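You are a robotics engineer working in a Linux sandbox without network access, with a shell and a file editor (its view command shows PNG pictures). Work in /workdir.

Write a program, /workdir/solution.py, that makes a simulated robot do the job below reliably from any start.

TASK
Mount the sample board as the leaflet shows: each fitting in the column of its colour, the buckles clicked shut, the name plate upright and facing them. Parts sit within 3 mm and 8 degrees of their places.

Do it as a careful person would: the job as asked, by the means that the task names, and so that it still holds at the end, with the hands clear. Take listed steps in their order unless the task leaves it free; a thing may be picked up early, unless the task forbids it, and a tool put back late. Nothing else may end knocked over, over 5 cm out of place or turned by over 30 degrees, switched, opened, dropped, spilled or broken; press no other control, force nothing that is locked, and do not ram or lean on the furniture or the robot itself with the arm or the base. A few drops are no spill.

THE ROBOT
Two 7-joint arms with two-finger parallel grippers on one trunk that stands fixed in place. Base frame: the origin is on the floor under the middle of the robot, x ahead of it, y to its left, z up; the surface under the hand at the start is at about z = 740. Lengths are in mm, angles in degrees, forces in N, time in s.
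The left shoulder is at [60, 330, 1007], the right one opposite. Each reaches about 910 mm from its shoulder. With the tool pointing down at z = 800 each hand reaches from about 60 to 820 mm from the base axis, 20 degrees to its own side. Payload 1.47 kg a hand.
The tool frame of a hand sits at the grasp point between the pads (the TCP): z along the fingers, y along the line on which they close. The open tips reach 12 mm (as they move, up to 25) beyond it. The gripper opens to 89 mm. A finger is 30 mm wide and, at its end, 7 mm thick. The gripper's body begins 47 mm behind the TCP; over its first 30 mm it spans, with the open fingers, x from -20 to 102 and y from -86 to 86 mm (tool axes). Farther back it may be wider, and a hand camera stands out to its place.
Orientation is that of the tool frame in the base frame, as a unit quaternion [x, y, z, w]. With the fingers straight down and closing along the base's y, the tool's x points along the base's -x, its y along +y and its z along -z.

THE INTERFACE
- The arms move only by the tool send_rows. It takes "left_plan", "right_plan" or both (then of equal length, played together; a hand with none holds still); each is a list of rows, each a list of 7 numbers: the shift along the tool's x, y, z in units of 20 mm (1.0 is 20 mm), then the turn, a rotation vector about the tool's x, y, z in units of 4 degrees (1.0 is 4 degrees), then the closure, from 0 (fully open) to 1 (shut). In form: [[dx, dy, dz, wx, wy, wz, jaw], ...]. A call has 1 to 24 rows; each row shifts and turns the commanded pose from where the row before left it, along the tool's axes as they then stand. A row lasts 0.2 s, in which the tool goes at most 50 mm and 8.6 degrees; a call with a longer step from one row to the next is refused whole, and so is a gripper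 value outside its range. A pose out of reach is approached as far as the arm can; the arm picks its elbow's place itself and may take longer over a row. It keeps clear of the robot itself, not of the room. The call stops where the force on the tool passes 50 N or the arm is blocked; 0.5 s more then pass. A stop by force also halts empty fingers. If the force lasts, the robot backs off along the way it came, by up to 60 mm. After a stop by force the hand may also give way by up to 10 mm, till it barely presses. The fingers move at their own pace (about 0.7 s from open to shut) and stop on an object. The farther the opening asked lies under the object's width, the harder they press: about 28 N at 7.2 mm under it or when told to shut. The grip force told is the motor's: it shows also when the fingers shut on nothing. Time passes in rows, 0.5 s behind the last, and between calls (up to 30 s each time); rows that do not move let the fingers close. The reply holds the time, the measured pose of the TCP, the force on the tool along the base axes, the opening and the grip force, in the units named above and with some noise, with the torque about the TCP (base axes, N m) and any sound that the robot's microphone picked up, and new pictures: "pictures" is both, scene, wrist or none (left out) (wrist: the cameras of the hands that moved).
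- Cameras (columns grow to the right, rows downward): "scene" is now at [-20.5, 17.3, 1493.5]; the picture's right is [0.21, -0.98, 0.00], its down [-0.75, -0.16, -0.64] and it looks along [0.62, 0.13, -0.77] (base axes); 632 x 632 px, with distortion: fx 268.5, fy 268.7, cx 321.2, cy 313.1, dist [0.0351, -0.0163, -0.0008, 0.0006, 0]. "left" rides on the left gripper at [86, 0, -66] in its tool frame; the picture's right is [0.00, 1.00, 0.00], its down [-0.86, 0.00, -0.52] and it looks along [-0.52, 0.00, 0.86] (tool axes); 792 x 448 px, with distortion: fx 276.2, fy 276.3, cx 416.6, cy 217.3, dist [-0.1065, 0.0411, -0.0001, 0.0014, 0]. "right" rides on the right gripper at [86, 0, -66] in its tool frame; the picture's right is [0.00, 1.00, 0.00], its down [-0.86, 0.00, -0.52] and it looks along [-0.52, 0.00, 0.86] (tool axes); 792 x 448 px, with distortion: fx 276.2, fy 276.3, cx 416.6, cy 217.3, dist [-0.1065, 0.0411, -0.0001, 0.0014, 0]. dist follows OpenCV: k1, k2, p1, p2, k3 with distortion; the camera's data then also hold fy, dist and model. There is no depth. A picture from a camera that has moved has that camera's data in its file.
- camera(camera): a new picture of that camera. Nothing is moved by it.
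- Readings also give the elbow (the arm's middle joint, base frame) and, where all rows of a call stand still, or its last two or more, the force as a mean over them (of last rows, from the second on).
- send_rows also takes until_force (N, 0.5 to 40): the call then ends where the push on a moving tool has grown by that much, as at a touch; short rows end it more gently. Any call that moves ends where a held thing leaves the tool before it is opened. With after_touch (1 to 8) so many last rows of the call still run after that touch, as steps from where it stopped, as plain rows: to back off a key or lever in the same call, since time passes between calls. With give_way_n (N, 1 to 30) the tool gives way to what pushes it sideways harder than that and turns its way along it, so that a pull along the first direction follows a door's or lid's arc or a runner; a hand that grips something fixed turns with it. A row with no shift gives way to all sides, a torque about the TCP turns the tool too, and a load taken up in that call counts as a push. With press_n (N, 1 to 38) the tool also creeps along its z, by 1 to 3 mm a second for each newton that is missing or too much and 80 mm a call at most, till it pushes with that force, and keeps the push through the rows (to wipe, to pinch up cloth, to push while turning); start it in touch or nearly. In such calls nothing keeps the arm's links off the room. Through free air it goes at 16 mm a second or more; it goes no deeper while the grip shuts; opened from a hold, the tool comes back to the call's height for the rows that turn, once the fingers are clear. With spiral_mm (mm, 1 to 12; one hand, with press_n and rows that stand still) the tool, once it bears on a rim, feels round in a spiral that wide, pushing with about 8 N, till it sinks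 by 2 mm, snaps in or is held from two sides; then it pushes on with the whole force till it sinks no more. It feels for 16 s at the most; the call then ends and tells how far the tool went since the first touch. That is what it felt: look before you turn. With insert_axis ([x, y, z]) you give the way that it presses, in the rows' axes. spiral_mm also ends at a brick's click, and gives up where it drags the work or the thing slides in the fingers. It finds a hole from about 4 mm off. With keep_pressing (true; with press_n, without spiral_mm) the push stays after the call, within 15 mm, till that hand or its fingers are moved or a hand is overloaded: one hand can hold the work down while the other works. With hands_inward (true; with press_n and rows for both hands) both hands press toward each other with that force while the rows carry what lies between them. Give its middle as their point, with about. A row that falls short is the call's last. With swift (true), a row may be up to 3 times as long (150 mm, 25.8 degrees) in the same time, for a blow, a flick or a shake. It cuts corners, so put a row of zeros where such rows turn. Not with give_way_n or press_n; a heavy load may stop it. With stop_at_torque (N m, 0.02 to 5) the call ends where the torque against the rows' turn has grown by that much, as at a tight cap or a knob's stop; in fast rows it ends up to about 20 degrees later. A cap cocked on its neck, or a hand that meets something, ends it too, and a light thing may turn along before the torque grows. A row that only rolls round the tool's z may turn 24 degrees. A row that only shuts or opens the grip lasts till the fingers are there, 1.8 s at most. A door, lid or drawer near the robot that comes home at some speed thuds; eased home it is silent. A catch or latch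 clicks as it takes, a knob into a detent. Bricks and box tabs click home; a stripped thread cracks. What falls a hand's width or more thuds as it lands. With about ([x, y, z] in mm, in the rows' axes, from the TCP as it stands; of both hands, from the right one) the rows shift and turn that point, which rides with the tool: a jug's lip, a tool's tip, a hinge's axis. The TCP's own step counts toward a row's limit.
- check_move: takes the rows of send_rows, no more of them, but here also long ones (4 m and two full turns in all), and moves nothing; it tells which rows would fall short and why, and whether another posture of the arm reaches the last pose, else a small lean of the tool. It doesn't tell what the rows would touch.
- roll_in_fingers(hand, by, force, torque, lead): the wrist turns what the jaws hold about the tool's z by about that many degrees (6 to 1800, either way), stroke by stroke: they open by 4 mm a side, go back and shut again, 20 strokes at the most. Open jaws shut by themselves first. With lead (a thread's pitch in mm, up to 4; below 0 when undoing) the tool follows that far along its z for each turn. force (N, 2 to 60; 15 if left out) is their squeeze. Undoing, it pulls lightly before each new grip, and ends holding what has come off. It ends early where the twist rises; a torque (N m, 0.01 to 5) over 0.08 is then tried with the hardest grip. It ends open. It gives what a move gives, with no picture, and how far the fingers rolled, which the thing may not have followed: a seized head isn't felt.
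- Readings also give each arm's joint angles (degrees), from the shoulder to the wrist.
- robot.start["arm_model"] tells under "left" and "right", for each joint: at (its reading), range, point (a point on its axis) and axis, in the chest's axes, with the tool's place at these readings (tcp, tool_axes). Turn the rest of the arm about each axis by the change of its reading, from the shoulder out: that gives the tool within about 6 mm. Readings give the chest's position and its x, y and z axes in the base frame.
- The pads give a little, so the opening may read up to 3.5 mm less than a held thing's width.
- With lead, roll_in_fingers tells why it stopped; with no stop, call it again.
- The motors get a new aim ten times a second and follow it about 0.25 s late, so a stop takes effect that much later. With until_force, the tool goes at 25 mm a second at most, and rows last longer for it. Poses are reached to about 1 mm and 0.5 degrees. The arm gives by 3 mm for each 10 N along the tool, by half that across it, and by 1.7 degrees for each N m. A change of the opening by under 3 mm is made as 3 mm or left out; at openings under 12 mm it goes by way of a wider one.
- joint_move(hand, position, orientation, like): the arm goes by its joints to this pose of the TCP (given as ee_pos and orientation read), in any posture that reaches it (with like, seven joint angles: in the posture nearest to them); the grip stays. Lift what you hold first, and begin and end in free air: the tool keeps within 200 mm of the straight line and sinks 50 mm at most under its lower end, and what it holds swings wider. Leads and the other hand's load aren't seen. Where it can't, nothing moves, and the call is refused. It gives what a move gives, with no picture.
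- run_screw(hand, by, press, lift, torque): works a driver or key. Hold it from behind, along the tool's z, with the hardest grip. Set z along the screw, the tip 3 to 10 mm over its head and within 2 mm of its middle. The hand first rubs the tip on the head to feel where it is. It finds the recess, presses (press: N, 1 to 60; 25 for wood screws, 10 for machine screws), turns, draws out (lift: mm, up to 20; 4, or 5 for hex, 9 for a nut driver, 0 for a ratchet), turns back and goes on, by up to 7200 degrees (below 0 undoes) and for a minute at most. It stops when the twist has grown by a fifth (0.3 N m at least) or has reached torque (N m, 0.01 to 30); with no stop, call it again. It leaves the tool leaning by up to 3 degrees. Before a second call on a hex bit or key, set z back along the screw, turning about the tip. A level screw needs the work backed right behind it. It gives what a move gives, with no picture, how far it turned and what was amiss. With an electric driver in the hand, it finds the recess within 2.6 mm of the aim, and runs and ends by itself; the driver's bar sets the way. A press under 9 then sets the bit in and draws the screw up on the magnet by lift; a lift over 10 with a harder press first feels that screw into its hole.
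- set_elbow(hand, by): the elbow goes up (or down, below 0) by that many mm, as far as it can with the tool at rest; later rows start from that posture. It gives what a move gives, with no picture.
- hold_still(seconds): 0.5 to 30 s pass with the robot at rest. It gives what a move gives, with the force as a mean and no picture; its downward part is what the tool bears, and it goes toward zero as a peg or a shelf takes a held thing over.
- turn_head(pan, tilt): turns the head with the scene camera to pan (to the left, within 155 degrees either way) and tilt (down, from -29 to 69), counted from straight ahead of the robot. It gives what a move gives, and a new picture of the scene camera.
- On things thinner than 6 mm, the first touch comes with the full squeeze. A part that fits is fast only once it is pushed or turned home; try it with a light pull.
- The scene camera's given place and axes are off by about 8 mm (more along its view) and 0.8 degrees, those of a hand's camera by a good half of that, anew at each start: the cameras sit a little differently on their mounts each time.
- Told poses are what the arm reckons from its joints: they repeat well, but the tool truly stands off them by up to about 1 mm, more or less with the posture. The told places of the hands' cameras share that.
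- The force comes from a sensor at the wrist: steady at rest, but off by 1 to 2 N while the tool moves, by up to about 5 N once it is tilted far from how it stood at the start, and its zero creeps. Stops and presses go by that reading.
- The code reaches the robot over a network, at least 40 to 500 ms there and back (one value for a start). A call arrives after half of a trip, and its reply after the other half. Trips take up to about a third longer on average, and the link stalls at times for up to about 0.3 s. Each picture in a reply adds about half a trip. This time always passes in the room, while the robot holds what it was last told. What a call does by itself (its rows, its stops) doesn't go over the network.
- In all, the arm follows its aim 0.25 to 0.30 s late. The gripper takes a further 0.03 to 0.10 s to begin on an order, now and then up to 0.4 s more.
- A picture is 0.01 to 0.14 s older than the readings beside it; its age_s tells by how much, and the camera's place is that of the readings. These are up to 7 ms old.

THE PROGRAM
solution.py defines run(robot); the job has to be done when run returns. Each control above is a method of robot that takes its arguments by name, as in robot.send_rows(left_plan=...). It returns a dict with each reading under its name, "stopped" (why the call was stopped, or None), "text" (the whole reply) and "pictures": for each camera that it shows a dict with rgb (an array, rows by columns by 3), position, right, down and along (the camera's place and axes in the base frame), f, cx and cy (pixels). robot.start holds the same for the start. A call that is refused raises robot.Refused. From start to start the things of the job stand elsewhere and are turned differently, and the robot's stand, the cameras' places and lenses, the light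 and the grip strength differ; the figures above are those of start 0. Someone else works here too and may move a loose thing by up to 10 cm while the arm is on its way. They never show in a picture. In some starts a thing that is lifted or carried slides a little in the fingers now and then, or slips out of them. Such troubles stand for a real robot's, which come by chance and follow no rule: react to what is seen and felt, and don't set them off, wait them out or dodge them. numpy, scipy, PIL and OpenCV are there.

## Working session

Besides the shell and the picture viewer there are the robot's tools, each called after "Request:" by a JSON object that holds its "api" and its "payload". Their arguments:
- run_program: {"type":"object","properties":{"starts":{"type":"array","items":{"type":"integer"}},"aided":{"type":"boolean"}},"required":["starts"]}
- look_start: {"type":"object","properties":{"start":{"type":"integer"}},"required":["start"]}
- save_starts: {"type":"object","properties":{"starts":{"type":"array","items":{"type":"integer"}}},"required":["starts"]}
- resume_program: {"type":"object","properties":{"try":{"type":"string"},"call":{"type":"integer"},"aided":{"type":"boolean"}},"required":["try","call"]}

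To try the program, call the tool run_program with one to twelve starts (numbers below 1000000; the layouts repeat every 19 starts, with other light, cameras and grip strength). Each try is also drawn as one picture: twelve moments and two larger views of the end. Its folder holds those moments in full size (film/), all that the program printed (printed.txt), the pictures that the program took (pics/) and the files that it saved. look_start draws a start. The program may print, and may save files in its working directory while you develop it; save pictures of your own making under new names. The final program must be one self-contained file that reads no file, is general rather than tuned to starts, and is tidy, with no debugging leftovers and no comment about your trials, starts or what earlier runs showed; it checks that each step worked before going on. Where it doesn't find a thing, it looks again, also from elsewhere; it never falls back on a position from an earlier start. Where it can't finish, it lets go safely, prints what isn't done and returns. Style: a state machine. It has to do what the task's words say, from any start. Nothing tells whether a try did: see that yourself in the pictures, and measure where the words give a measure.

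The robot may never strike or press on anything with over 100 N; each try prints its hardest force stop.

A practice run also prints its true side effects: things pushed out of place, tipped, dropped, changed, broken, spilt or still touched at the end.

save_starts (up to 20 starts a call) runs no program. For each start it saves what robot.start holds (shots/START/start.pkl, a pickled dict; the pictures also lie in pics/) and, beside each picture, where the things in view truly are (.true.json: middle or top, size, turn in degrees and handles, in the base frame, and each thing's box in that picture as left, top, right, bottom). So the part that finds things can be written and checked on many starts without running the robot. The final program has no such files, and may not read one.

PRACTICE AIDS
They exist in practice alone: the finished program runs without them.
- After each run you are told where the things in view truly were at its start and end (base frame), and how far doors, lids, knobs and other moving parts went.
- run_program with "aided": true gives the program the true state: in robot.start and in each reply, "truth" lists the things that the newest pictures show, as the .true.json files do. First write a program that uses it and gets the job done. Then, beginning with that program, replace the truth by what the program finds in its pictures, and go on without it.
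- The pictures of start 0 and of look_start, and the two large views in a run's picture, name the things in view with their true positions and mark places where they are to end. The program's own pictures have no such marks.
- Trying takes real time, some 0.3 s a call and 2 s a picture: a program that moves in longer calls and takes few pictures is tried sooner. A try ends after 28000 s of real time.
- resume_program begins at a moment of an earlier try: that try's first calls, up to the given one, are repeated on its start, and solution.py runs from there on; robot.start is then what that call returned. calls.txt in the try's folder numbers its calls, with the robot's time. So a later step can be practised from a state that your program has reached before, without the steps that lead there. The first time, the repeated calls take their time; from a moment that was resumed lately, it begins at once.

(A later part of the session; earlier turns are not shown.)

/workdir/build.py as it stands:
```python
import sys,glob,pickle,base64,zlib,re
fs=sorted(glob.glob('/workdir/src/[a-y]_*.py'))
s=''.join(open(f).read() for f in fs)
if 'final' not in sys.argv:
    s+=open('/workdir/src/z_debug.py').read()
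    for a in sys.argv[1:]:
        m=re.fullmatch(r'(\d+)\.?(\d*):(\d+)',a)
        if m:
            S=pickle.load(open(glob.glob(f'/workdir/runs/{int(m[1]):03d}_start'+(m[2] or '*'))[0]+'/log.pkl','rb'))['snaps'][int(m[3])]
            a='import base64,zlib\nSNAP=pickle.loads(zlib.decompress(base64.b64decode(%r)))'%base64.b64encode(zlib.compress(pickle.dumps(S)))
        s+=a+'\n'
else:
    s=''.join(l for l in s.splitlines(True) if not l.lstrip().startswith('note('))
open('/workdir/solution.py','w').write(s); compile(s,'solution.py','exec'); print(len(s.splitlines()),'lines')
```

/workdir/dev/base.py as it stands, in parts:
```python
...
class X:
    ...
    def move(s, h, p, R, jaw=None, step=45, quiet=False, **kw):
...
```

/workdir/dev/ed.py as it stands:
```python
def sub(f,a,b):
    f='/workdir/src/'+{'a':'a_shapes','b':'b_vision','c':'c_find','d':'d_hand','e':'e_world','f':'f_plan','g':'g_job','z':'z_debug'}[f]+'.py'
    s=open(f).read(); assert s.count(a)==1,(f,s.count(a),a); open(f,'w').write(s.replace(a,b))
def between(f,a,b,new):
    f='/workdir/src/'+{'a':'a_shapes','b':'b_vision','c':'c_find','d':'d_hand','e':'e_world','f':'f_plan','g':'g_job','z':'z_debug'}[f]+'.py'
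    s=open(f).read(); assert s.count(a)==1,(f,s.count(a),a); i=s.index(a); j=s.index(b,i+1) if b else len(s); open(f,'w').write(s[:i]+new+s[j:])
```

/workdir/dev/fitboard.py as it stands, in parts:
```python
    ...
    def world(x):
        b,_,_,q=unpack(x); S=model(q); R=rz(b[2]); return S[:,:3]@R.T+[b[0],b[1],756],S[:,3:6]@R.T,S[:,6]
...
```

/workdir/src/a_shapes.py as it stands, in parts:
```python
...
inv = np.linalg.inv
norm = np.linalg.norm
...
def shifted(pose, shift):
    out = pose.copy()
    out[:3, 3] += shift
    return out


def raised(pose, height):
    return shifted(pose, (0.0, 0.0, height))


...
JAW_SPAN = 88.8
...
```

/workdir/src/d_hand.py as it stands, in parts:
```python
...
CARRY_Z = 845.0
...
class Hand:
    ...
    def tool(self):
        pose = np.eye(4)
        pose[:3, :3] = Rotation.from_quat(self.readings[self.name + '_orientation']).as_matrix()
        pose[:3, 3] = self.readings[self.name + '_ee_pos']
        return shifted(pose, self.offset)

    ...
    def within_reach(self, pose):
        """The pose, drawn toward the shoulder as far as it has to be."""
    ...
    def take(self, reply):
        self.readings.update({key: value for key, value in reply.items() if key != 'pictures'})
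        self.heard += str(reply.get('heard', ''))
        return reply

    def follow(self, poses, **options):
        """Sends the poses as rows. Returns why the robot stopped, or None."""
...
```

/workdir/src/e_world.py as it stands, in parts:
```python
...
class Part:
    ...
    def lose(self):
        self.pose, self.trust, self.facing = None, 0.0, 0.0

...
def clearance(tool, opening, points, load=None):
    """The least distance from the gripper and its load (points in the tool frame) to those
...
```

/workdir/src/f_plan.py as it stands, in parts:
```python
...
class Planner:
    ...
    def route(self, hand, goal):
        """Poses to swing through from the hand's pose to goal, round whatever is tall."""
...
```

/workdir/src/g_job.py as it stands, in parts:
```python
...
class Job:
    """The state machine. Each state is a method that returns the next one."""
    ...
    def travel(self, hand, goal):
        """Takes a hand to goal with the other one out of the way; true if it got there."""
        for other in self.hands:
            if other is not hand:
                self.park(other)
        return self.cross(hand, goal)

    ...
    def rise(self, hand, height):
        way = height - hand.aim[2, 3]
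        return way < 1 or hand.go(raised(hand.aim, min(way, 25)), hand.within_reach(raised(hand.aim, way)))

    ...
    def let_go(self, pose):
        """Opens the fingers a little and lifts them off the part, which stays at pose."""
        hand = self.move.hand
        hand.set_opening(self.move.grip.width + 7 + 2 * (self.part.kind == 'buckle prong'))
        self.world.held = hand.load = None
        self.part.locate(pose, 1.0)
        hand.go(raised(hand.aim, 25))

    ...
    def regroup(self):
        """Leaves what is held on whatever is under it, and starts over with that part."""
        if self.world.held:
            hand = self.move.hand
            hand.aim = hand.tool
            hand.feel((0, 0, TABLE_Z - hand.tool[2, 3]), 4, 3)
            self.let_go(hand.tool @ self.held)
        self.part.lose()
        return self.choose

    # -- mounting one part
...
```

```bash
cd /workdir && cat > /tmp/e.py <<'E'
exec(open('/workdir/dev/ed.py').read())
sub('g',"""            self.let_go(hand.tool @ self.held)
        self.part.lose()
""","""            self.let_go(hand.tool @ self.held)
        if not self.part.mounted:
            self.part.lose()
""")
E
python /tmp/e.py; cat > dev/inject.py <<'E'
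_carry = Job.carry
_rng = np.random.default_rng(SEED)
def carry(J):
    i = J.world.parts.index(J.part)
    if i not in DROPS or not J.move.mounts: return _carry(J)
    DROPS.remove(i); hand = J.move.hand
    J.rise(hand, CARRY_Z)
    goal = J.move.goal @ inv(J.held); goal = hand.within_reach(raised(goal, CARRY_Z - goal[2,3]))
    way = J.planner.route(hand, goal)
    arc = [p for a, b in zip([hand.aim] + way, way) for p in hand.arc(a, b)]
    k = min(int(_rng.uniform(0, 1) * len(arc)), len(arc) - 2)
    at = hand.within_reach(raised(arc[k], CARRY_Z - arc[k][2,3]))
    d = (arc[k+1] - arc[k])[:3,3] * (1,1,0); d /= norm(d) + 1e-9; v = _rng.uniform(3, 25)
    if clearance(shifted(at, d*v*4), 89, J.world.tall) < 25: v = 0
    J.travel(hand, at)
    rows = [(at[:3,:3].T @ d * v/20).tolist() + [0,0,0, 1.0 if n < 1 else 1 - (J.move.grip.width+14)/JAW_SPAN] for n in range(4)]
    hand.take(hand.robot.send_rows(**{hand.name+'_plan': rows})); hand.aim = hand.tool; hand.jaw = 1.0
    hand.follow([hand.aim]*3); print('INJECTED', J.part.name, hand.tool[:3,3], v)
    return J.dropped
Job.carry = carry
E
cat > dev/sumr.sh <<'E'
#!/bin/bash
# usage: sumr.sh rundir
for d in "$@"; do f=$d/printed.txt
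echo "== $d"; grep "STOP\|SHORT\|SOUND\|REFUSED\|search \|RELAY\|slipped\|put_aside\|regroup\|Traceback\|Error\|mounted\|failed\|pinned\|INJECTED" $f | grep -v "SOUND.*snap" | cut -c1-170
echo "pecks: $(grep -c seated $f) approaches: $(grep -c '] t=.* approach' $f) grasps: $(grep -c '] t=.* grasp' $f) slid: $(grep -c 'slid ' $f) snaps: $(grep -c 'SOUND.*snap' $f) last: $(grep '] t=' $f | tail -1 | cut -c1-40)"; done
E
python build.py "13.6:54" "SEED=2; DROPS=[0,1,2,4,5,7,10,13,16]" "$(cat dev/inject.py)"
```

```text
2462 lines
```

Request:
{"api": "resume_program", "payload": {"try": "013_start6", "call": 54, "aided": true}}

```text
start 6: the program ran to its end; ended at 876 s after 395 calls; force stops 0; side effects: none; picture: runs/016_start6/film.png
truly, at the start (base frame, mm): orange buckle housing middle [502.0, 479.0, 746.0], turned -87.0 degrees; orange strap slider middle [503.0, 307.0, 744.0], turned 22.0 degrees; orange strap ring middle [288.0, 600.0, 744.0], turned -122.0 degrees; orange barrel lock middle [288.0, -68.0, 755.0], turned -169.0 degrees; orange cord end middle [626.0, 24.0, 749.0], turned 55.0 degrees; purple buckle housing middle [487.0, -74.0, 746.0], turned -94.0 degrees; purple strap slider middle [655.0, 422.0, 744.0], turned -158.0 degrees; purple strap ring middle [416.0, 579.0, 744.0], turned -155.0 degrees; purple barrel lock middle [522.0, -142.0, 755.0], turned 97.0 degrees; purple cord end middle [255.0, 18.0, 749.0], turned -52.0 degrees; white buckle housing middle [312.0, 414.0, 746.0], turned -140.0 degrees; white strap slider middle [302.0, -250.0, 744.0], turned 107.0 degrees; white strap ring middle [492.0, 371.0, 744.0], turned -124.0 degrees; white barrel lock middle [362.0, -245.0, 755.0], turned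 -25.0 degrees; white cord end middle [450.0, 434.0, 749.0], turned 92.0 degrees; name plate middle [445.0, -170.0, 756.0], turned 80.0 degrees
truly, at the end (base frame, mm): orange buckle housing middle [502.0, 479.0, 746.0], turned -87.0 degrees; orange strap slider middle [503.0, 307.0, 744.0], turned 22.0 degrees; orange strap ring middle [288.0, 600.0, 744.0], turned -122.0 degrees; orange barrel lock middle [288.0, -68.0, 755.0], turned -169.0 degrees; orange cord end middle [626.0, 24.0, 749.0], turned 55.0 degrees; purple buckle housing middle [487.0, -74.0, 746.0], turned -94.0 degrees; purple strap slider middle [655.0, 422.0, 744.0], turned -158.0 degrees; purple barrel lock middle [625.0, 88.0, 748.0], turned -90.0 degrees; purple cord end middle [255.0, 18.0, 749.0], turned -52.0 degrees; white buckle housing middle [312.0, 414.0, 746.0], turned -140.0 degrees; white strap slider middle [302.0, -250.0, 744.0], turned 107.0 degrees; white strap ring middle [492.0, 371.0, 744.0], turned -124.0 degrees; white barrel lock middle [529.0, 48.0, 771.0], turned 89.0 degrees; white cord end middle [450.0, 434.0, 749.0], turned 92.0 degrees; name plate middle [557.0, 122.0, 773.0], turned -90.0 degrees; orange buckle prong middle [538.0, -280.0, 746.0], turned -81.0 degrees
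22, 37, -1, 83, 1, 60, 61]
[379-382] t=756 cpu=0.6 approach purple barrel lock left J=[21, 35, 3, 88, -2, 57, -154]
    plan RELAY [610.    84.88 747.94] cost 24.686 gripyaw 0 pitch 0 open 27.887 facing 0.0 [609.59  84.57 747.34  -6.1   89.1   -4.55]
    grasped 16.0 15.887 [ 0.01 -0.32  0.    0.    0.   -0.  ] [ 0.31 -0.24  0.5  -0.11 -0.    0.11] [0.2 0.4 0.5]
[382-385] t=762 cpu=0.0 grasp purple barrel lock left J=[22, 42, 1, 91, -1, 47, -155]
[385-389] t=767 cpu=0.0 carry purple barrel lock left J=[22, 42, 1, 90, -1, 48, -156]
[389-392] t=771 cpu=0.0 set_down purple barrel lock left J=[22, 40, 2, 90, -1, 50, -155]
    pinned purple barrel lock [625.6   83.67 748.  ] 0.946 422.262 [611.09  83.52 747.72  -0.92  88.66   0.93]
[392-402] t=787 cpu=2.1 search purple barrel lock left J=[21, 33, -1, 89, 0, 58, 101]
[402-405] t=798 cpu=0.6 approach purple barrel lock left J=[22, 36, 2, 88, -2, 57, -154]
    plan RELAY [610.    84.88 748.  ] cost 24.415 gripyaw 0 pitch 0 open 28.0 facing 0.0 [611.09  83.52 747.72  -0.92  88.66   0.93]
    grasped 16.0 16.0 [-0.    0.02  0.    0.   -0.   -0.  ] [ 0.12 -0.02 -0.11  0.11  0.   -0.04] [0.4 0.5 0.5]
[405-408] t=803 cpu=0.0 grasp purple barrel lock left J=[23, 43, 1, 90, -1, 48, -155]
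[408-412] t=808 cpu=0.0 carry purple barrel lock left J=[21, 42, 3, 90, -2, 48, -154]
[412-415] t=813 cpu=0.0 set_down purple barrel lock left J=[21, 40, 3, 90, -3, 50, -154]
    pinned purple barrel lock [624.27  87.78 748.  ] 0.948 411.508 [610.04  87.27 747.67 -13.98  88.91 -12.36]
[415-425] t=828 cpu=2.0 search purple barrel lock left J=[22, 37, -1, 83, 1, 60, 60]
[425-428] t=838 cpu=0.6 approach purple barrel lock left J=[22, 35, 1, 89, -1, 56, -155]
    plan RELAY [610.    84.88 748.  ] cost 24.899 gripyaw 0 pitch 0 open 27.996 facing 0.0 [610.04  87.27 747.67 -13.98  88.91 -12.36]
    grasped 16.0 15.996 [ 0.   -0.14 -0.   -0.   -0.    0.  ] [ 0.06 -0.25  0.39  0.11  0.12 -0.27] [0.2 0.5 0.9]
[428-431] t=843 cpu=0.0 grasp purple barrel lock left J=[22, 42, 2, 91, -2, 47, -155]
[431-435] t=848 cpu=0.0 carry purple barrel lock left J=[22, 42, 2, 90, -2, 48, -155]
[435-438] t=852 cpu=0.0 set_down purple barrel lock left J=[22, 40, 2, 90, -2, 50, -155]
    pinned purple barrel lock [624.31  88.98 748.  ] 0.944 414.84 [610.82  88.09 747.31  -2.3   89.41   1.75]
[438-448] t=868 cpu=2.1 search purple barrel lock left J=[21, 33, -1, 90, 0, 57, 100]
[448-449] t=876 cpu=0.0 finish purple barrel lock left J=[-13, -43, -3, 156, -2, 67, -158]
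```

```bash
cd /workdir && wc -l src/*.py && cat build.py && cat src/g_job.py
```

```text
   322 src/a_shapes.py
   226 src/b_vision.py
   279 src/c_find.py
   236 src/d_hand.py
   505 src/e_world.py
   295 src/f_plan.py
   505 src/g_job.py
    71 src/z_debug.py
  2439 total
import sys,glob,pickle,base64,zlib,re
fs=sorted(glob.glob('/workdir/src/[a-y]_*.py'))
s=''.join(open(f).read() for f in fs)
if 'final' not in sys.argv:
    s+=open('/workdir/src/z_debug.py').read()
    for a in sys.argv[1:]:
        m=re.fullmatch(r'(\d+)\.?(\d*):(\d+)',a)
        if m:
            S=pickle.load(open(glob.glob(f'/workdir/runs/{int(m[1]):03d}_start'+(m[2] or '*'))[0]+'/log.pkl','rb'))['snaps'][int(m[3])]
            a='import base64,zlib\nSNAP=pickle.loads(zlib.decompress(base64.b64decode(%r)))'%base64.b64encode(zlib.compress(pickle.dumps(S)))
        s+=a+'\n'
else:
    s=''.join(l for l in s.splitlines(True) if not l.lstrip().startswith('note('))
open('/workdir/solution.py','w').write(s); compile(s,'solution.py','exec'); print(len(s.splitlines()),'lines')


# ---------------------------------------------------------------- the job

PECKS = [(0, 0), (1.1, 0), (-1.1, 0), (0, 1.1), (0, -1.1),
         (1.1, 1.1), (-1.1, 1.1), (-1.1, -1.1), (1.1, -1.1), (2.3, 0), (-2.3, 0)]
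BUCKLE_LENGTH, BUCKLE_MIDDLE = 71.0, 8.5  # closed, and in the plug's frame
MOST_ATTEMPTS, MOST_VAIN_SEARCHES, MOST_INSPECTIONS, MOST_FAULTS = 24, 3, 3, 5


class Job:
    """The state machine. Each state is a method that returns the next one."""

    def __init__(self, robot):
        self.robot = robot
        readings = dict(robot.start)
        self.hands = [Hand(robot, name, readings) for name in ('left', 'right')]
        self.world = World()
        self.planner = Planner(self.world, self.hands)
        self.first_views = [hand.view_of(hand.first_picture) for hand in self.hands]
        self.part = self.move = self.held = self.sighted = None
        self.attempts = self.vain_searches = self.inspections = 0
        self.shunned = {}

    def run(self):
        state, faults = self.clear_arms, 0
        while state and faults <= MOST_FAULTS:
            try:
                state = state()
            except (self.robot.Refused, ArithmeticError, ValueError, cv2.error) as error:
                print(f'The step {state.__name__} failed: {error}')
                faults += 1
                state = self.regroup if self.part and faults < MOST_FAULTS else self.finish
        missing = [part.name for part in self.world.parts if not part.mounted]
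        print('Not mounted: ' + ', '.join(missing) if missing else 'The board is mounted.')

    # -- shared steps

    def travel(self, hand, goal):
        """Takes a hand to goal with the other one out of the way; true if it got there."""
        for other in self.hands:
            if other is not hand:
                self.park(other)
        return self.cross(hand, goal)

    def cross(self, hand, goal):
        """Takes a hand up, across and down to goal; true if it got there."""
        height = self.world.carry_height()
        if hand.load is not None:
            height = self.world.carry_height(max(-(hand.load @ pose[2, :3]).min() for pose in (hand.aim, goal)))
        if not self.rise(hand, height):
            return False
        over = hand.within_reach(raised(goal, max(0, height - goal[2, 3])))
        if not all(hand.swing(pose) for pose in self.planner.route(hand, over)):
            return False
        return norm(difference(goal, over)) < 0.5 or hand.go(goal)

    def rise(self, hand, height):
        way = height - hand.aim[2, 3]
        return way < 1 or hand.go(raised(hand.aim, min(way, 25)), hand.within_reach(raised(hand.aim, way)))

    def park(self, hand):
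        if not hand.parked:
            hand.parked = self.cross(hand, hand.resting_pose())

    def nearest_hand(self, point):
        return min(self.hands, key=lambda hand: norm((hand.shoulder - point)[:2]) + 60 * hand.parked)

    def look_at(self, hand, point, height, windings):
        """A view of a point from above, or None if the hand can't get one."""
        pose = self.planner.viewpoint(hand, point, height, windings)
        return None if pose is None else self.look_from(hand, pose)

    def look_from(self, hand, pose):
        """A view from a pose with the fingers wide open, or None if the hand can't get there."""
        if not self.travel(hand, pose):
            return None
        if hand.jaw > 0:
            hand.set_opening(JAW_SPAN)
        return hand.look()

    def holding(self):
        return self.move.grip.fits(self.move.hand.opening)

    def let_go(self, pose):
        """Opens the fingers a little and lifts them off the part, which stays at pose."""
        hand = self.move.hand
        hand.set_opening(self.move.grip.width + 7 + 2 * (self.part.kind == 'buckle prong'))
        self.world.held = hand.load = None
        self.part.locate(pose, 1.0)
        hand.go(raised(hand.aim, 25))

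    # -- setting up

    def clear_arms(self):
        for hand in sorted(self.hands, key=lambda hand: -hand.side * hand.aim[1, 3]):
            hand.parked = hand.swing(hand.resting_pose())
        return self.find_board

    def find_board(self):
        top = TABLE_Z + BOARD_THICKNESS
        scene = self.robot.start['pictures']['scene']
        views = self.first_views + [View(scene, told_pose(scene))]
        for pan in (0, 25, -25, None):
            found = [spot_board(view, top, (520, 0), 330, range(-45, 46, 5)) for view in views]
            board, score = max(found, key=lambda entry: entry[1])
            if score > 0.55:
                self.world.board = board
                return self.calibrate
            if pan is not None:
                scene = self.robot.turn_head(pan=pan, tilt=55)['pictures']['scene']
                views = [View(scene, told_pose(scene))]
        print('The board was not found.')
        return self.finish

    def touch_board(self, hand):
        """Feels the height of the board's plain field with the finger tips."""
        spot = apply(self.world.board, (-72, 48 * hand.side, 0))
        self.travel(hand, hand.downward((*spot[:2], CARRY_Z), 30))
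        hand.set_opening(22)
        if hand.feel((0, 0, -110), 4, 5):
            hand.go(raised(hand.aim, 5))
            if hand.feel((0, 0, -10), 3, 1):
                hand.correct((0, 0, spot[2] + tip_depth(hand.opening) - hand.tool[2, 3]))

    def calibrate(self):
        """Finds each camera's true mount from views of the board all round."""
        world, views = self.world, []
        for hand, first in zip(self.hands, self.first_views):
            self.touch_board(hand)
            own, sightings = [], []
            for winding, x, y, height in ((15, -30, 40, 900), (95, -40, -40, 930), (175, -20, 0, 880),
                                          (255, -40, 50, 930), (335, 10, -40, 890)):
                view = self.look_at(hand, apply(world.board, (x, y, 0)), height, [winding])
                if view is None:
                    continue
                yaws = heading(world.board) + np.arange(-4, 5, 2)
                rough, _ = spot_board(view, world.board[2, 3], world.board[:2, 3], 40, yaws, 0.7)
                board, share = fit_board(view, rough, view.hand_mask(25), (14, 10, 7, 4, 2.5, 1.5), (15, 1.0))
                own.append(view)
                if share > 0.5:
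                    sightings.append((view.tool, inv(view.pose) @ board))
            if len(sightings) < 3:
                return self.finish
            hand.camera, board = solve_camera(sightings, hand.camera, world.board)
            if hand is self.hands[0]:
                world.board = board
            shift = world.board[:3, 3] - board[:3, 3]
            hand.correct(shift)
            first.tool = raised(first.tool, hand.offset[2])
            for view in own + [first]:
                view.tool = shifted(view.tool, shift)
                view.pose = view.tool @ hand.camera
                world.map_table(view)
                views.append(view)
            world.find_leaflet()
            world.find_clutter()
        for view in views:
            world.observe(view)
        return self.survey

    def unseen_points(self, focus):
        """The middles of those patches of the table that no view has shown sharply, nearest first."""
        world = self.world
        wanted = world.table_top() & ~world.sharp
        wanted &= np.min([norm(CELLS - hand.shoulder * (1, 1, 0) - (0, 0, TABLE_Z), axis=-1)
                          for hand in self.hands], 0) < 860
        if world.leaflet is not None:
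            local = apply(inv(world.leaflet), CELLS)
            wanted &= (local[..., 0] < 0) | (np.abs(local[..., 1]) > LEAFLET_HALF_WIDTH + 20)
        share = cv2.blur(wanted.astype(np.float32), (21, 21))
        points = CELLS[::8, ::8][share[::8, ::8] > 0.45]
        return points[np.argsort(norm(points - focus, axis=1))]

    def sweep(self, focus, windings, side=0):
        """Gives views of the table, outward from focus, till all of it or of one side is seen."""
        for _ in range(30):
            points = self.unseen_points(focus)
            if not np.any(side * points[:, 1] >= 0):
                break
            view = self.look_at(self.nearest_hand(points[0]), points[0], 950, windings)
            self.world.sharp |= norm(CELLS - points[0], axis=-1) < 90
            if view is not None:
                self.world.map_table(view)
                yield view

    def survey(self):
        for hand in self.hands[::-1]:
            for view in self.sweep(np.array([500, 900 * hand.side, TABLE_Z]), (15, 335, 60), hand.side):
                self.world.observe(view)
                self.world.find_clutter()
        self.world.find_leaflet()
        self.world.find_clutter()
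        return self.choose

    # -- finding one part

    def choose(self):
        """Takes up the leaflet's next part and decides what it needs."""
        world = self.world
        part = next((part for part in world.parts if not part.mounted), None)
        if part is None:
            return self.inspect
        if part is not self.part:
            self.part, self.shunned = part, {}
            self.attempts = self.vain_searches = 0
            for other in world.parts:
                other.trust *= 0.8
        self.attempts += 1
        if self.attempts > MOST_ATTEMPTS or self.vain_searches >= MOST_VAIN_SEARCHES:
            return self.finish
        if part.pose is None:
            return self.search
        if not (part.front_known or world.askew(part)):
            return self.find_front
        if part.kind == 'buckle prong' and world.in_place(part, 2.0) and not part.clicked:
            return self.click
        part.mounted = world.in_place(part)
        return self.choose if part.mounted else self.approach

    def find_front(self):
        """Looks at the plate or a lock from the side, for its lettering or its cross hole."""
        part = self.part
        for hand, pose in self.planner.side_views(part, (-1, 1)):
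            view = None if part.pose is None or part.front_known else self.look_from(hand, pose)
            if view is not None:
                self.world.revisit(view, part)
        if part.pose is None or part.front_known or self.attempts < 3:
            return self.choose
        return self.approach

    def examine(self, point):
        """Looks at a place from several sides for the part in any posture; true if it is there."""
        part, world = self.part, self.world
        views = [self.look_from(hand, pose) for hand, pose in self.planner.views_around(point)]
        views = [view for view in views if view is not None]
        spots, tried = [spot for view in views for spot in world.strays(view, part)], []
        for spot in sorted(spots, key=lambda spot: norm(spot - point)):
            near = [view for view in views if resolution(view, spot) > 0.85 and view.shows(around(spot))]
            if len(near) >= min(2, len(views)) and all(norm(spot - other) > 20 for other in tried):
                tried.append(spot)
                score, pose = world.pin_down(near, part, spot)
                if score > 0.8 - 0.15 * self.vain_searches:
                    world.accept(near, part, pose)
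                    return True
        return False

    def search(self):
        """Looks for the part where it was last, then all over the table."""
        part, world = self.part, self.world
        if part.last_seen is not None and self.examine(part.last_seen):
            return self.choose
        focus, tried = world.board[:3, 3] if part.last_seen is None else part.last_seen, []
        world.sharp[:] = False
        for view in self.sweep(focus, (15 + 130 * self.vain_searches, 15)):
            for spot in sorted(world.strays(view, part), key=lambda spot: norm(spot - focus)):
                if all(norm(spot - other) > 30 for other in tried):
                    tried.append(spot)
                    if self.examine(spot):
                        return self.choose
        self.vain_searches += 1
        return self.choose

    # -- moving one part

    def approach(self):
        """Comes over the part and looks at it once more."""
        part, world = self.part, self.world
        for _ in range(4):
            move = self.move = self.planner.plan(part, self.shunned)
            if move is None:
                self.attempts += 3
                part.lose()
                return self.choose
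            hand = move.hand
            tool = part.pose @ move.grip.pose
            if not self.travel(hand, hand.within_reach(raised(tool, max(0, world.carry_height() - tool[2, 3])))):
                return self.shun()
            if world.askew(part):
                return self.grasp
            hand.set_opening(max(move.opening, 60))
            world.revisit(hand.look(), part)
            if part.pose is None:
                return self.choose
            miss = difference(part.pose @ move.grip.pose, tool)
            picked = self.planner.pick(hand, part, part.pose, move.grip, world.obstacles(part))
            if picked and norm(miss[:3]) < 8 and abs(miss[5]) < 12:
                move.opening = picked[1]
                return self.grasp
        return self.choose

    def shun(self):
        """Makes the grip that failed dearer. A tumbled part may have rolled."""
        key = (self.move.hand, self.move.grip.key)
        self.shunned[key] = self.shunned.get(key, 0) + 6
        if self.world.askew(self.part):
            self.part.lose()
        return self.choose

    def grasp(self):
        part, move, hand = self.part, self.move, self.move.hand
        tool = part.pose @ move.grip.pose
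        above = hand.within_reach(raised(tool, max(25, part.top - tool[2, 3] + 38)))
        hand.jaw = 1 - move.opening / JAW_SPAN
        if not hand.go(above):
            return self.shun()
        if hand.feel(tool[:3, 3] - hand.aim[:3, 3], 5, 3) and hand.tool[2, 3] > tool[2, 3] + 1.5:
            hand.go(above)
            return self.shun()
        hand.set_opening(0)
        if not self.holding():
            hand.set_opening(move.opening)
            hand.go(above)
            return self.shun()
        self.held = move.grip.settled(inv(hand.tool) @ part.pose)
        note('grasped', hand.opening, move.grip.width, difference(hand.tool @ self.held, part.pose), difference(hand.tool, tool), hand.force)
        hand.load = apply(self.held, part.shape.points)
        x, y, _ = apply(inv(self.world.target(part)), part.pose[:3, 3])
        if part.kind == 'buckle prong' and -SLIDE_IN < x < 3 and abs(y) < 4 and not self.world.askew(part):
            hand.feel(self.world.board[:3, 0] * (-SLIDE_IN - x), 6, 2)
        self.world.held, part.pose = part, None
        return self.carry

    def dropped(self):
        hand = self.move.hand
        print(f'The {self.part.name} slipped out of the fingers.')
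        self.world.held = hand.load = None
        self.part.lose()
        self.part.last_seen = np.array([*hand.tool[:2, 3], self.world.level(hand.tool[:3, 3]) + 8])
        return self.choose

    def carry(self):
        """Brings the part just over its goal, and looks whether the board is still there."""
        part, move, hand, world = self.part, self.move, self.move.hand, self.world
        goal = move.goal @ frame(-SLIDE_IN * (move.mounts and part.kind == 'buckle prong'))
        tool = raised(goal, HOLDER_HEIGHT[part.kind] * move.mounts + 6) @ inv(self.held)
        over = hand.within_reach(raised(tool, 20))
        arrived = self.travel(hand, over) or (self.holding() and self.travel(hand, over))
        if arrived and self.holding():
            hand.feel(tool[:3, 3] - hand.aim[:3, 3], 5, 4)
        if not self.holding():
            return self.dropped
        if not arrived:
            return self.put_aside if move.mounts else self.regroup
        if not move.mounts:
            return self.set_down
        view, before = hand.look(), world.board
        self.sighted = world.sight_board(view, view.cover([apply(hand.tool, hand.load)], 6))
        if self.sighted is None:
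            self.sighted = world.board
        move.goal = world.board @ inv(before) @ move.goal
        if norm(difference(world.board, before)) > 5:
            return self.carry
        return self.slide_in if part.kind == 'buckle prong' else self.seat

    def set_down(self):
        """Leaves the part on a free spot."""
        part, move, hand = self.part, self.move, self.move.hand
        hand.feel((0, 0, -14), 3, 1.2)
        pose = hand.tool @ self.held
        self.let_go(raised(pose, move.goal[2, 3] - pose[2, 3]))
        if move.grip in part.grips:
            part.locate(frame(*part.pose[:3, 3], heading(part.pose)), 1.0)
        else:
            part.lose()
        return self.choose

    def put_aside(self):
        """Takes a part that won't go in to a free spot, to be gripped anew."""
        move = self.move
        move.goal = self.planner.landing(move.hand, self.part, move.grip, np.eye(4), move.hand.aim, 0)
        move.mounts = False
        return self.regroup if move.goal is None else self.carry

    def regroup(self):
        """Leaves what is held on whatever is under it, and starts over with that part."""
        if self.world.held:
            hand = self.move.hand
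            hand.aim = hand.tool
            hand.feel((0, 0, TABLE_Z - hand.tool[2, 3]), 4, 3)
            self.let_go(hand.tool @ self.held)
        if not self.part.mounted:
            self.part.lose()
        return self.choose

    # -- mounting one part

    def seat(self):
        """Lowers the part over its holder, trying a little to each side where it meets the rim."""
        part, move, hand = self.part, self.move, self.move.hand
        rim = HOLDER_HEIGHT[part.kind]
        for aside in PECKS:
            tool = self.sighted @ inv(self.world.board) @ move.goal @ inv(self.held) @ frame(*aside)
            hand.go(raised(tool, rim + 3.5))
            hand.feel((0, 0, -rim - 5.5), 3, 1.2)
            note('seated', aside, difference(hand.tool, tool), hand.force, hand.opening)
            if not self.holding():
                return self.dropped
            if hand.tool[2, 3] - tool[2, 3] < min(rim - 2.2, 5):
                self.let_go(move.goal)
                return self.verify
            hand.go(raised(tool, rim + 3.5))
        return self.put_aside

    def slide_in(self):
        """Slides the plug along the board into its housing, as far as it goes freely."""
        part, hand = self.part, self.move.hand
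        forward = self.sighted[:3, 0]
        for aside in (0, 1.5, -1.5):
            home = self.sighted @ part.place @ frame(0, aside) @ inv(self.held)
            start = shifted(home, -SLIDE_IN * forward)
            hand.go(raised(start, 4))
            hand.feel((0, 0, -6), 2.5, 1.2)
            note('down', difference(hand.tool, start), hand.force)
            hand.go(raised(start, hand.tool[2, 3] - start[2, 3] + 0.7))
            hand.feel(forward * (SLIDE_IN - 2), 3, 2)
            short = (home[:3, 3] - hand.tool[:3, 3]) @ forward
            note('slid', aside, short, difference(hand.tool, home), hand.force)
            if not self.holding():
                return self.dropped
            if short < 5:
                self.let_go(self.world.target(part) @ frame(-short))
                return self.click
            hand.feel(forward * (short - SLIDE_IN), 4, 2)
        return self.put_aside

    def click(self):
        """Squeezes the buckle end to end, which leaves the loose board where it is."""
        part, world = self.part, self.world
        tools = [world.target(part) @ frame(BUCKLE_MIDDLE, 0, 2 + tip_depth(BUCKLE_LENGTH), yaw) @ DOWN
                 for yaw in (90, 270)]
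        hand, tool = min(itertools.product(self.hands, tools),
                         key=lambda way: 2000 * (not way[0].reaches(way[1])) + 400 * way[0].parked
                         + abs(way[0].winding(way[1]) - way[0].winding(way[0].aim)))
        self.move.hand = hand
        if self.travel(hand, raised(tool, 25)):
            hand.set_opening(BUCKLE_LENGTH + 12)
            if not hand.feel((0, 0, -25), 4, 3) or hand.tool[2, 3] < tool[2, 3] + 2:
                for _ in range(3):
                    hand.heard = ''
                    hand.set_opening(0)
                    part.clicked = 'snap' in hand.heard or -2.5 < hand.opening - BUCKLE_LENGTH < 0.45
                    note('squeezed', hand.opening, hand.readings[hand.name + '_grip_force'], hand.heard)
                    hand.set_opening(BUCKLE_LENGTH + 10)
                    if part.clicked:
                        break
            hand.go(raised(hand.aim, 25))
        if not part.clicked:
            part.lose()
            return self.choose
        part.locate(world.target(part), 1.0)
        return self.verify

    def confirm(self, view, part, slack):
        """Takes a part as mounted if the view shows it in its place, else as lost."""
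        world = self.world
        if part.clicked:
            part.mounted = True
            part = world.housing_of(part)
        if view.shows(part.outline):
            if not (world.track(view, part) and world.in_place(part, slack)):
                part.lose()
            note('confirm', part.name, world.misplacement(part), part.facing)
            part.mounted = part.pose is not None

    def verify(self):
        """Looks whether the part sits in its place; at the plate also from its front."""
        part, hand, world = self.part, self.move.hand, self.world
        hand.go(hand.within_reach(raised(hand.aim, 20)))
        view = hand.look()
        if part.kind == 'name plate':
            for hand, pose in self.planner.side_views(part, (-1,)):
                view = self.look_from(hand, pose) or view
        world.line_up(view)
        self.confirm(view, part, 1.0)
        if not part.mounted:
            part.lose()
        return self.choose

    def inspect(self):
        """Looks over the whole board once more."""
        world = self.world
        self.inspections += 1
        if self.inspections > MOST_INSPECTIONS:
            return self.finish
        for side in (-1, 1):
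            point = apply(world.board, (-10, 50 * side, 0))
            view = self.look_at(self.nearest_hand(point), point, 890, (175, 95, 255, 15))
            if view is not None:
                world.line_up(view)
                for part in world.parts:
                    if part.mounted and not part.clicked and side * part.place[1, 3] >= 0:
                        self.confirm(view, part, 1.3)
        return self.finish if all(part.mounted for part in world.parts) else self.choose

    def finish(self):
        """Lets go of what is held and takes both hands away."""
        if self.world.held:
            self.regroup()
        for hand in self.hands:
            self.park(hand)


def run(robot):
    Job(robot).run()
```

```bash
cd /workdir && cat src/f_plan.py
```

```text
# ---------------------------------------------------------------- planning

UP = np.array([0.0, 0.0, 1.0])
SLIDE_IN = 31.0
STOUT_X = {'buckle prong': -13.0, 'strap ring': -3.0}  # where a part is widest


class Move:
    """One pick and one putting down of a part."""

    def __init__(self, hand, grip, opening, goal, mounts, cost):
        self.hand, self.grip, self.opening = hand, grip, opening
        self.goal, self.mounts, self.cost = goal, mounts, cost


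def closing_lines(part):
    """The level directions along which the fingers can close on a part as it lies."""
    axes, size = part.pose[:3, :3].T, part.shape.high - part.shape.low
    if part.kind not in ROUND:
        lines = [axis for axis, length in zip(axes, size) if abs(axis[2]) < 0.6 and length < 70]
    elif abs(axes[2, 2]) > 0.95:
        lines = [frame(yaw=yaw)[:3, 0] for yaw in range(0, 180, 30)]
    else:
        lines = [np.cross(axes[2], UP)]
    return [(line * (1, 1, 0) / norm(line[:2]), abs(line[2])) for line in lines]


def turns_from_upright(part, pose):
    """How many quarter turns about a closing line it takes to stand a part up."""
    if part.kind == 'name plate':
        return 1 - pose[2, 2] + abs(pose[2, 0])
    return 1 - (pose[2, 2] if part.kind in ROUND else abs(pose[2, 2]))


def righting_grips(part, level):
    """The grips on a part in any posture, each with the stance in which it can be set down."""
    size, axis = part.shape.high - part.shape.low, part.pose[:3, 2]
    stout = apply(part.pose, part.shape.middle + (STOUT_X.get(part.kind, 0), 0, 0))
    for line, slope in closing_lines(part):
        width = np.ptp(part.outline @ line)
        upright = np.degrees(np.arctan2(np.cross(axis, UP) @ line, axis[2]))
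        for angle in {0, 90, -90, round(np.clip(upright, -90, 90))}:
            turn = from_twist(np.r_[0, 0, 0, line * angle])
            higher = 0.12 * (np.abs(turn[2, :3] @ part.pose[:3, :3]) @ size) * turn[2, :3] * (abs(angle) > 45)
            centre = stout + higher
            centre += line * (np.sort(part.outline @ line)[[0, -1]].mean() - centre @ line)
            for side, pitch, depth in itertools.product((90, -90), (0, 15, -15, 35, -35, 55, -55), (7, 3.5, 1)):
                tips = max(centre[2] - slope * width / 2 - depth, level + 1.2)
                grip = Grip(np.degrees(np.arctan2(line[1], line[0])) + side, pitch, centre, width, tips,
                            0.0, True, 5.0)
                turned, tool = turn @ part.pose, turn @ grip.pose
                bottom = apply(turned, part.shape.points)[:, 2].min()
                floor = min(bottom, apply(tool, grip.tips)[:, 2].min() - 0.5)
                if min(apply(grip.pose, BODY_CORNERS)[:, 2].min() - level,
                       apply(tool, BODY_CORNERS)[:, 2].min() - floor) > 8:
                    grip.cost = (25 * turns_from_upright(part, turned) + 0.4 * (bottom - floor) + 10 * slope
                                 + (abs(pitch) + norm(split_turn(tool)[1])) / 20 + (7 - depth) / 2)
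                    grip.pose = inv(part.pose) @ grip.pose
                    x, y, _ = apply(turned, part.shape.middle)
                    yield grip, frame(yaw=-split_turn(tool)[0]) @ shifted(turned, (-x, -y, -floor))


class Planner:
    def __init__(self, world, hands):
        self.world, self.hands = world, hands

    def room(self, tool, opening, points):
        """The clearance at a tool pose and what its tightness costs."""
        gap = min(clearance(tool, opening, points), clearance(tool, opening, self.world.tall) - 5)
        cost = 0.8 * max(0, 7 - gap) + 0.3 * max(0, 20 - clearance(tool, opening, self.world.tall))
        return gap, cost + 3 * max(0, 8 - clearance(tool, opening, self.world.clutter))

    def pick(self, hand, part, pose, grip, points):
        """The opening to come down with and the cost, or None if this grip can't be had."""
        tool = pose @ grip.pose
        if not (hand.reaches(tool) and hand.reaches(raised(tool, 25))):
            return None
        options = []
        for play in (6.0, 4.0, 2.5):
            opening = grip.width + 2 * play + 2 * (part.kind == 'buckle prong')
            gap, cost = self.room(tool, opening, points)
            if gap >= 1.0:
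                options.append((cost + 0.5 * (6 - play), opening))
            if gap >= 7:
                break
        return min(options, default=None)

    def put(self, hand, part, goal, grip, points, mounts):
        """The cost of putting a part down at goal, or None if it can't be done."""
        tool = goal @ grip.pose
        tools = [tool]
        if mounts and part.kind == 'buckle prong':
            tools.append(goal @ frame(-SLIDE_IN) @ grip.pose)
        if not all(hand.reaches(t) and hand.reaches(raised(t, 25)) for t in tools):
            return None
        gap, cost = self.room(tool, grip.width + 7, points)
        away = 1 + tool[:3, 0] @ self.world.board[:3, 0]
        return cost + away * mounts if gap >= 1.0 else None

    def mounting(self, part, pose, points, shunned, limit=np.inf):
        """The cheapest move from pose straight to the part's place."""
        best = None
        goals = [self.world.target(part) @ frame(yaw=turn) for turn in part.turns]
        puts = {}
        for grip in sorted(part.grips, key=lambda g: g.cost):
            for hand in self.hands:
                base = grip.cost + shunned.get((hand, grip.key), 0)
                if base >= limit or (grip.pitch and part.kind == 'buckle prong'):
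                    continue
                tool = pose @ grip.pose
                if not hand.reaches(tool):
                    continue
                ways = []
                for goal in goals:
                    key = (hand, grip.width, tuple(np.round((goal @ grip.pose)[:3].ravel(), 2) + 0.0))
                    if key not in puts:
                        puts[key] = self.put(hand, part, goal, grip, points, True)
                    if puts[key] is not None:
                        swing = abs(hand.winding(goal @ grip.pose) - hand.winding(tool))
                        ways.append((base + puts[key] + swing / 200, goal))
                cost, goal = min(ways, key=lambda way: way[0], default=(np.inf, None))
                cost += 0.5 * hand.parked + abs(hand.winding(tool) - hand.winding(hand.aim)) / 400
                picked = self.pick(hand, part, pose, grip, points) if cost < limit else None
                if picked and cost + picked[0] < limit:
                    limit = cost + picked[0]
                    best = Move(hand, grip, picked[1], goal, True, limit)
        return best

    def free_spots(self, footprint, points):
        """Poses at which a thing can be left for a while, with room for the fingers round it."""
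        world = self.world
        local = apply(inv(world.board), CELLS)
        field = (np.abs(local[..., 0] + 50) < 60) & (np.abs(local[..., 1]) < FIELD_HALF[1] - 4)
        mat = world.mat & ~grown(~world.table_top(), 3) & ~world.on_board(CELLS, 12)
        taken = np.zeros(field.shape, bool)
        standing = np.vstack([points[points[:, 2] > world.level(points) + 3], world.tall, world.clutter])
        cells = np.rint((standing[:, :2] - CELLS[0, 0, :2]) / CELL).astype(int)
        cells = cells[np.all((cells >= 0) & (cells < taken.shape), 1)]
        taken[cells[:, 0], cells[:, 1]] = True
        free = (field & ~grown(taken, 1)) | (mat & ~grown(taken, 3))
        spots = []
        for yaw in (0, 90, 180, 270):
            turn = frame(yaw=heading(world.board) + yaw)
            reach = np.ceil(np.abs(apply(turn, footprint)[:, :2]).max(0) / CELL).astype(int)
            fits = cv2.erode(free.astype(np.uint8), np.ones(2 * reach + 1, np.uint8)) > 0
            for cell in CELLS[::3, ::3][fits[::3, ::3]]:
                spots.append(shifted(turn, (cell[0], cell[1], world.level(cell))))
        return spots

    def landing(self, hand, part, grip, stance, origin, margin):
        """The free pose nearest to the tool's pose origin in which a hand can leave a part.
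        stance: how the part is to lie there."""
        points = self.world.obstacles(part)
        footprint = apply(stance, part.shape.points)

        def way(goal):
            tool = goal @ grip.pose
            return norm(tool[:2, 3] - origin[:2, 3]) + abs(hand.winding(tool) - hand.winding(origin)) / 3

        spots = self.free_spots(footprint + margin * np.sign(footprint), points)
        for goal in sorted((spot @ stance for spot in spots), key=way)[:600:2]:
            cost = self.put(hand, part, goal, grip, points, False)
            if cost is not None and cost < 1:
                return goal
        return None

    def righting(self, part, shunned):
        """The cheapest move that takes a part to a free spot and turns it nearer to upright."""
        points, ways = self.world.obstacles(part), []
        for grip, stance in sorted(righting_grips(part, self.world.level(part.middle)), key=lambda way: way[0].cost):
            for hand in self.hands:
                base = grip.cost + shunned.get((hand, grip.key), 0) + 2 * hand.parked
                picked = len(ways) < 24 and self.pick(hand, part, part.pose, grip, points)
                if picked:
                    ways.append((base + picked[0], hand, grip, picked[1], stance))
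        for cost, hand, grip, opening, stance in sorted(ways, key=lambda way: way[0]):
            goal = self.landing(hand, part, grip, stance, part.pose @ grip.pose, 12)
            if goal is not None:
                return Move(hand, grip, opening, goal, False, cost)
        return None

    def relay(self, part, points, shunned, limit):
        """The cheapest move to a spot from which the part can be mounted."""
        picks = []
        for grip in sorted(part.grips, key=lambda g: g.cost):
            for hand in self.hands:
                base = grip.cost + shunned.get((hand, grip.key), 0) + 8
                if base < min([limit] + [entry[0] + 4 for entry in picks]):
                    picked = self.pick(hand, part, part.pose, grip, points)
                    if picked:
                        picks.append((base + picked[0], hand, grip, picked[1]))
        picks.sort(key=lambda entry: entry[0])
        if not picks or picks[0][0] >= limit:
            return None
        target = self.world.target(part)
        upright = frame(*target[:2, 3], TABLE_Z + 45) @ DOWN
        mounter = max(self.hands, key=lambda hand: hand.spare_reach(upright))

        def detour(spot):
            over = frame(*spot[:2, 3], TABLE_Z + 45) @ DOWN
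            short = sum(max(0, 40 - hand.spare_reach(over)) for hand in (picks[0][1], mounter))
            return (norm(spot[:2, 3] - part.pose[:2, 3]) + norm(spot[:2, 3] - target[:2, 3]) + 10 * short
                    + abs(wrap(heading(spot) - heading(target))) / 3)

        best = None
        for spot in sorted(self.free_spots(part.shape.points, points), key=detour)[:120:3]:
            for cost, hand, grip, opening in picks[:12]:
                put = self.put(hand, part, spot, grip, points, False) if cost < limit else None
                if put is not None and cost + put < limit:
                    onward = self.mounting(part, spot, points, {}, limit - cost - put)
                    if onward:
                        limit = cost + put + onward.cost
                        best = Move(hand, grip, opening, spot, False, limit)
                    break
            if best and best.cost < picks[0][0] + 4:
                break
        return best

    def plan(self, part, shunned):
        if self.world.askew(part):
            return self.righting(part, shunned)
        points = self.world.obstacles(part)
        direct = self.mounting(part, part.pose, points, shunned)
        return (self.relay(part, points, shunned, direct.cost if direct else np.inf) or direct
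                or self.righting(part, shunned))

    def route(self, hand, goal):
        """Poses to swing through from the hand's pose to goal, round whatever is tall."""
        start, tall = hand.aim, self.world.tall_things
        opening = JAW_SPAN * (1 - hand.jaw) if hand.load is None else hand.opening
        wanted = min(20, *(clearance(pose, opening, tall, hand.load) - 1 for pose in (start, goal)))
        options = []
        for back in (0, 60, 130, 220):
            limit = max(start[0, 3] - back, goal[0, 3] - back, 330)
            way = [hand.within_reach(hand.downward((limit, *pose[1:3, 3]), np.clip(hand.winding(pose), 10, 340)))
                   for pose in (start, goal) if pose[0, 3] > limit] + [goal]
            way = [pose for a, b in zip([start] + way, way) for pose in hand.legs(a, b)]
            gap = min(clearance(pose, opening, tall, hand.load)
                      for a, b in zip([start] + way, way) for pose in hand.arc(a, b))
            options.append((gap, way))
            if gap >= wanted:
                break
        return max(options, key=lambda option: option[0])[1]

    def viewpoint(self, hand, point, height, windings):
        """A tool pose at about this height with the point well in the camera's view."""
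        tall = self.world.tall_things
        inward = apply(self.world.board, (-200, 0, 0))[:2] - point[:2]
        for back in range(0, 300, 30):
            for winding in windings:
                spot = np.array([*(point[:2] + back * inward / (norm(inward) + 1)), height])
                outward = (spot - hand.shoulder) * (1, 1, 0)
                spot += outward / norm(outward) * max(0, 240 - norm(outward))
                spot = hand.within_reach(frame(*spot) @ DOWN)[:3, 3]
                pose = hand.downward(spot, winding)
                if hand.reaches(pose) and clearance(pose, JAW_SPAN, tall) >= 29:
                    return pose
        return None

    def outlooks(self, points):
        """Every hand, tool pose and camera's place from which some points show at close range."""
        tall, (x, y, _) = self.world.tall_things, points.mean(0)
        for hand, yaw in itertools.product(self.hands, range(0, 360, 20)):
            for back in (30, 65):
                pose = hand.within_reach(frame(x, y, self.world.carry_height() + 15, yaw) @ frame(-back) @ DOWN)
                if hand.reaches(pose) and clearance(pose, JAW_SPAN, tall) >= 15 and hand.would_see(pose, points):
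                    yield hand, pose, apply(pose, CAMERA_AT)
                    break

    def side_views(self, part, sides):
        """For a part's front (-1) or back (1), the hand and the pose from which it is seen best."""
        best = {}
        for hand, pose, eye in self.outlooks(part.outline):
            sight = apply(inv(part.pose), eye)
            side = np.sign(sight[0])
            worth = abs(sight[0]) / norm(sight[:2]) / norm(sight) * (1 - 0.1 * hand.parked)
            if side in sides and worth > best.get(side, (0,))[0]:
                best[side] = (worth, hand, pose)
        return [option[1:] for option in sorted(best.values(), key=lambda option: -option[0])]

    def views_around(self, point):
        """Up to three (hand, tool pose) that show a point from different sides."""
        options, chosen = list(self.outlooks(around(point))), []

        def worth(option):
            hand, _, eye = option
            apart = min([norm(eye - other) for _, _, other in chosen], default=0)
            return apart - 1.5 * norm(eye - point) - 80 * hand.parked

        while options and len(chosen) < 3:
            chosen.append(max(options, key=worth))
            options = [option for option in options if norm(option[2] - chosen[-1][2]) > 40]
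        return sorted([option[:2] for option in chosen], key=lambda way: (way[0].side, way[0].winding(way[1])))
```

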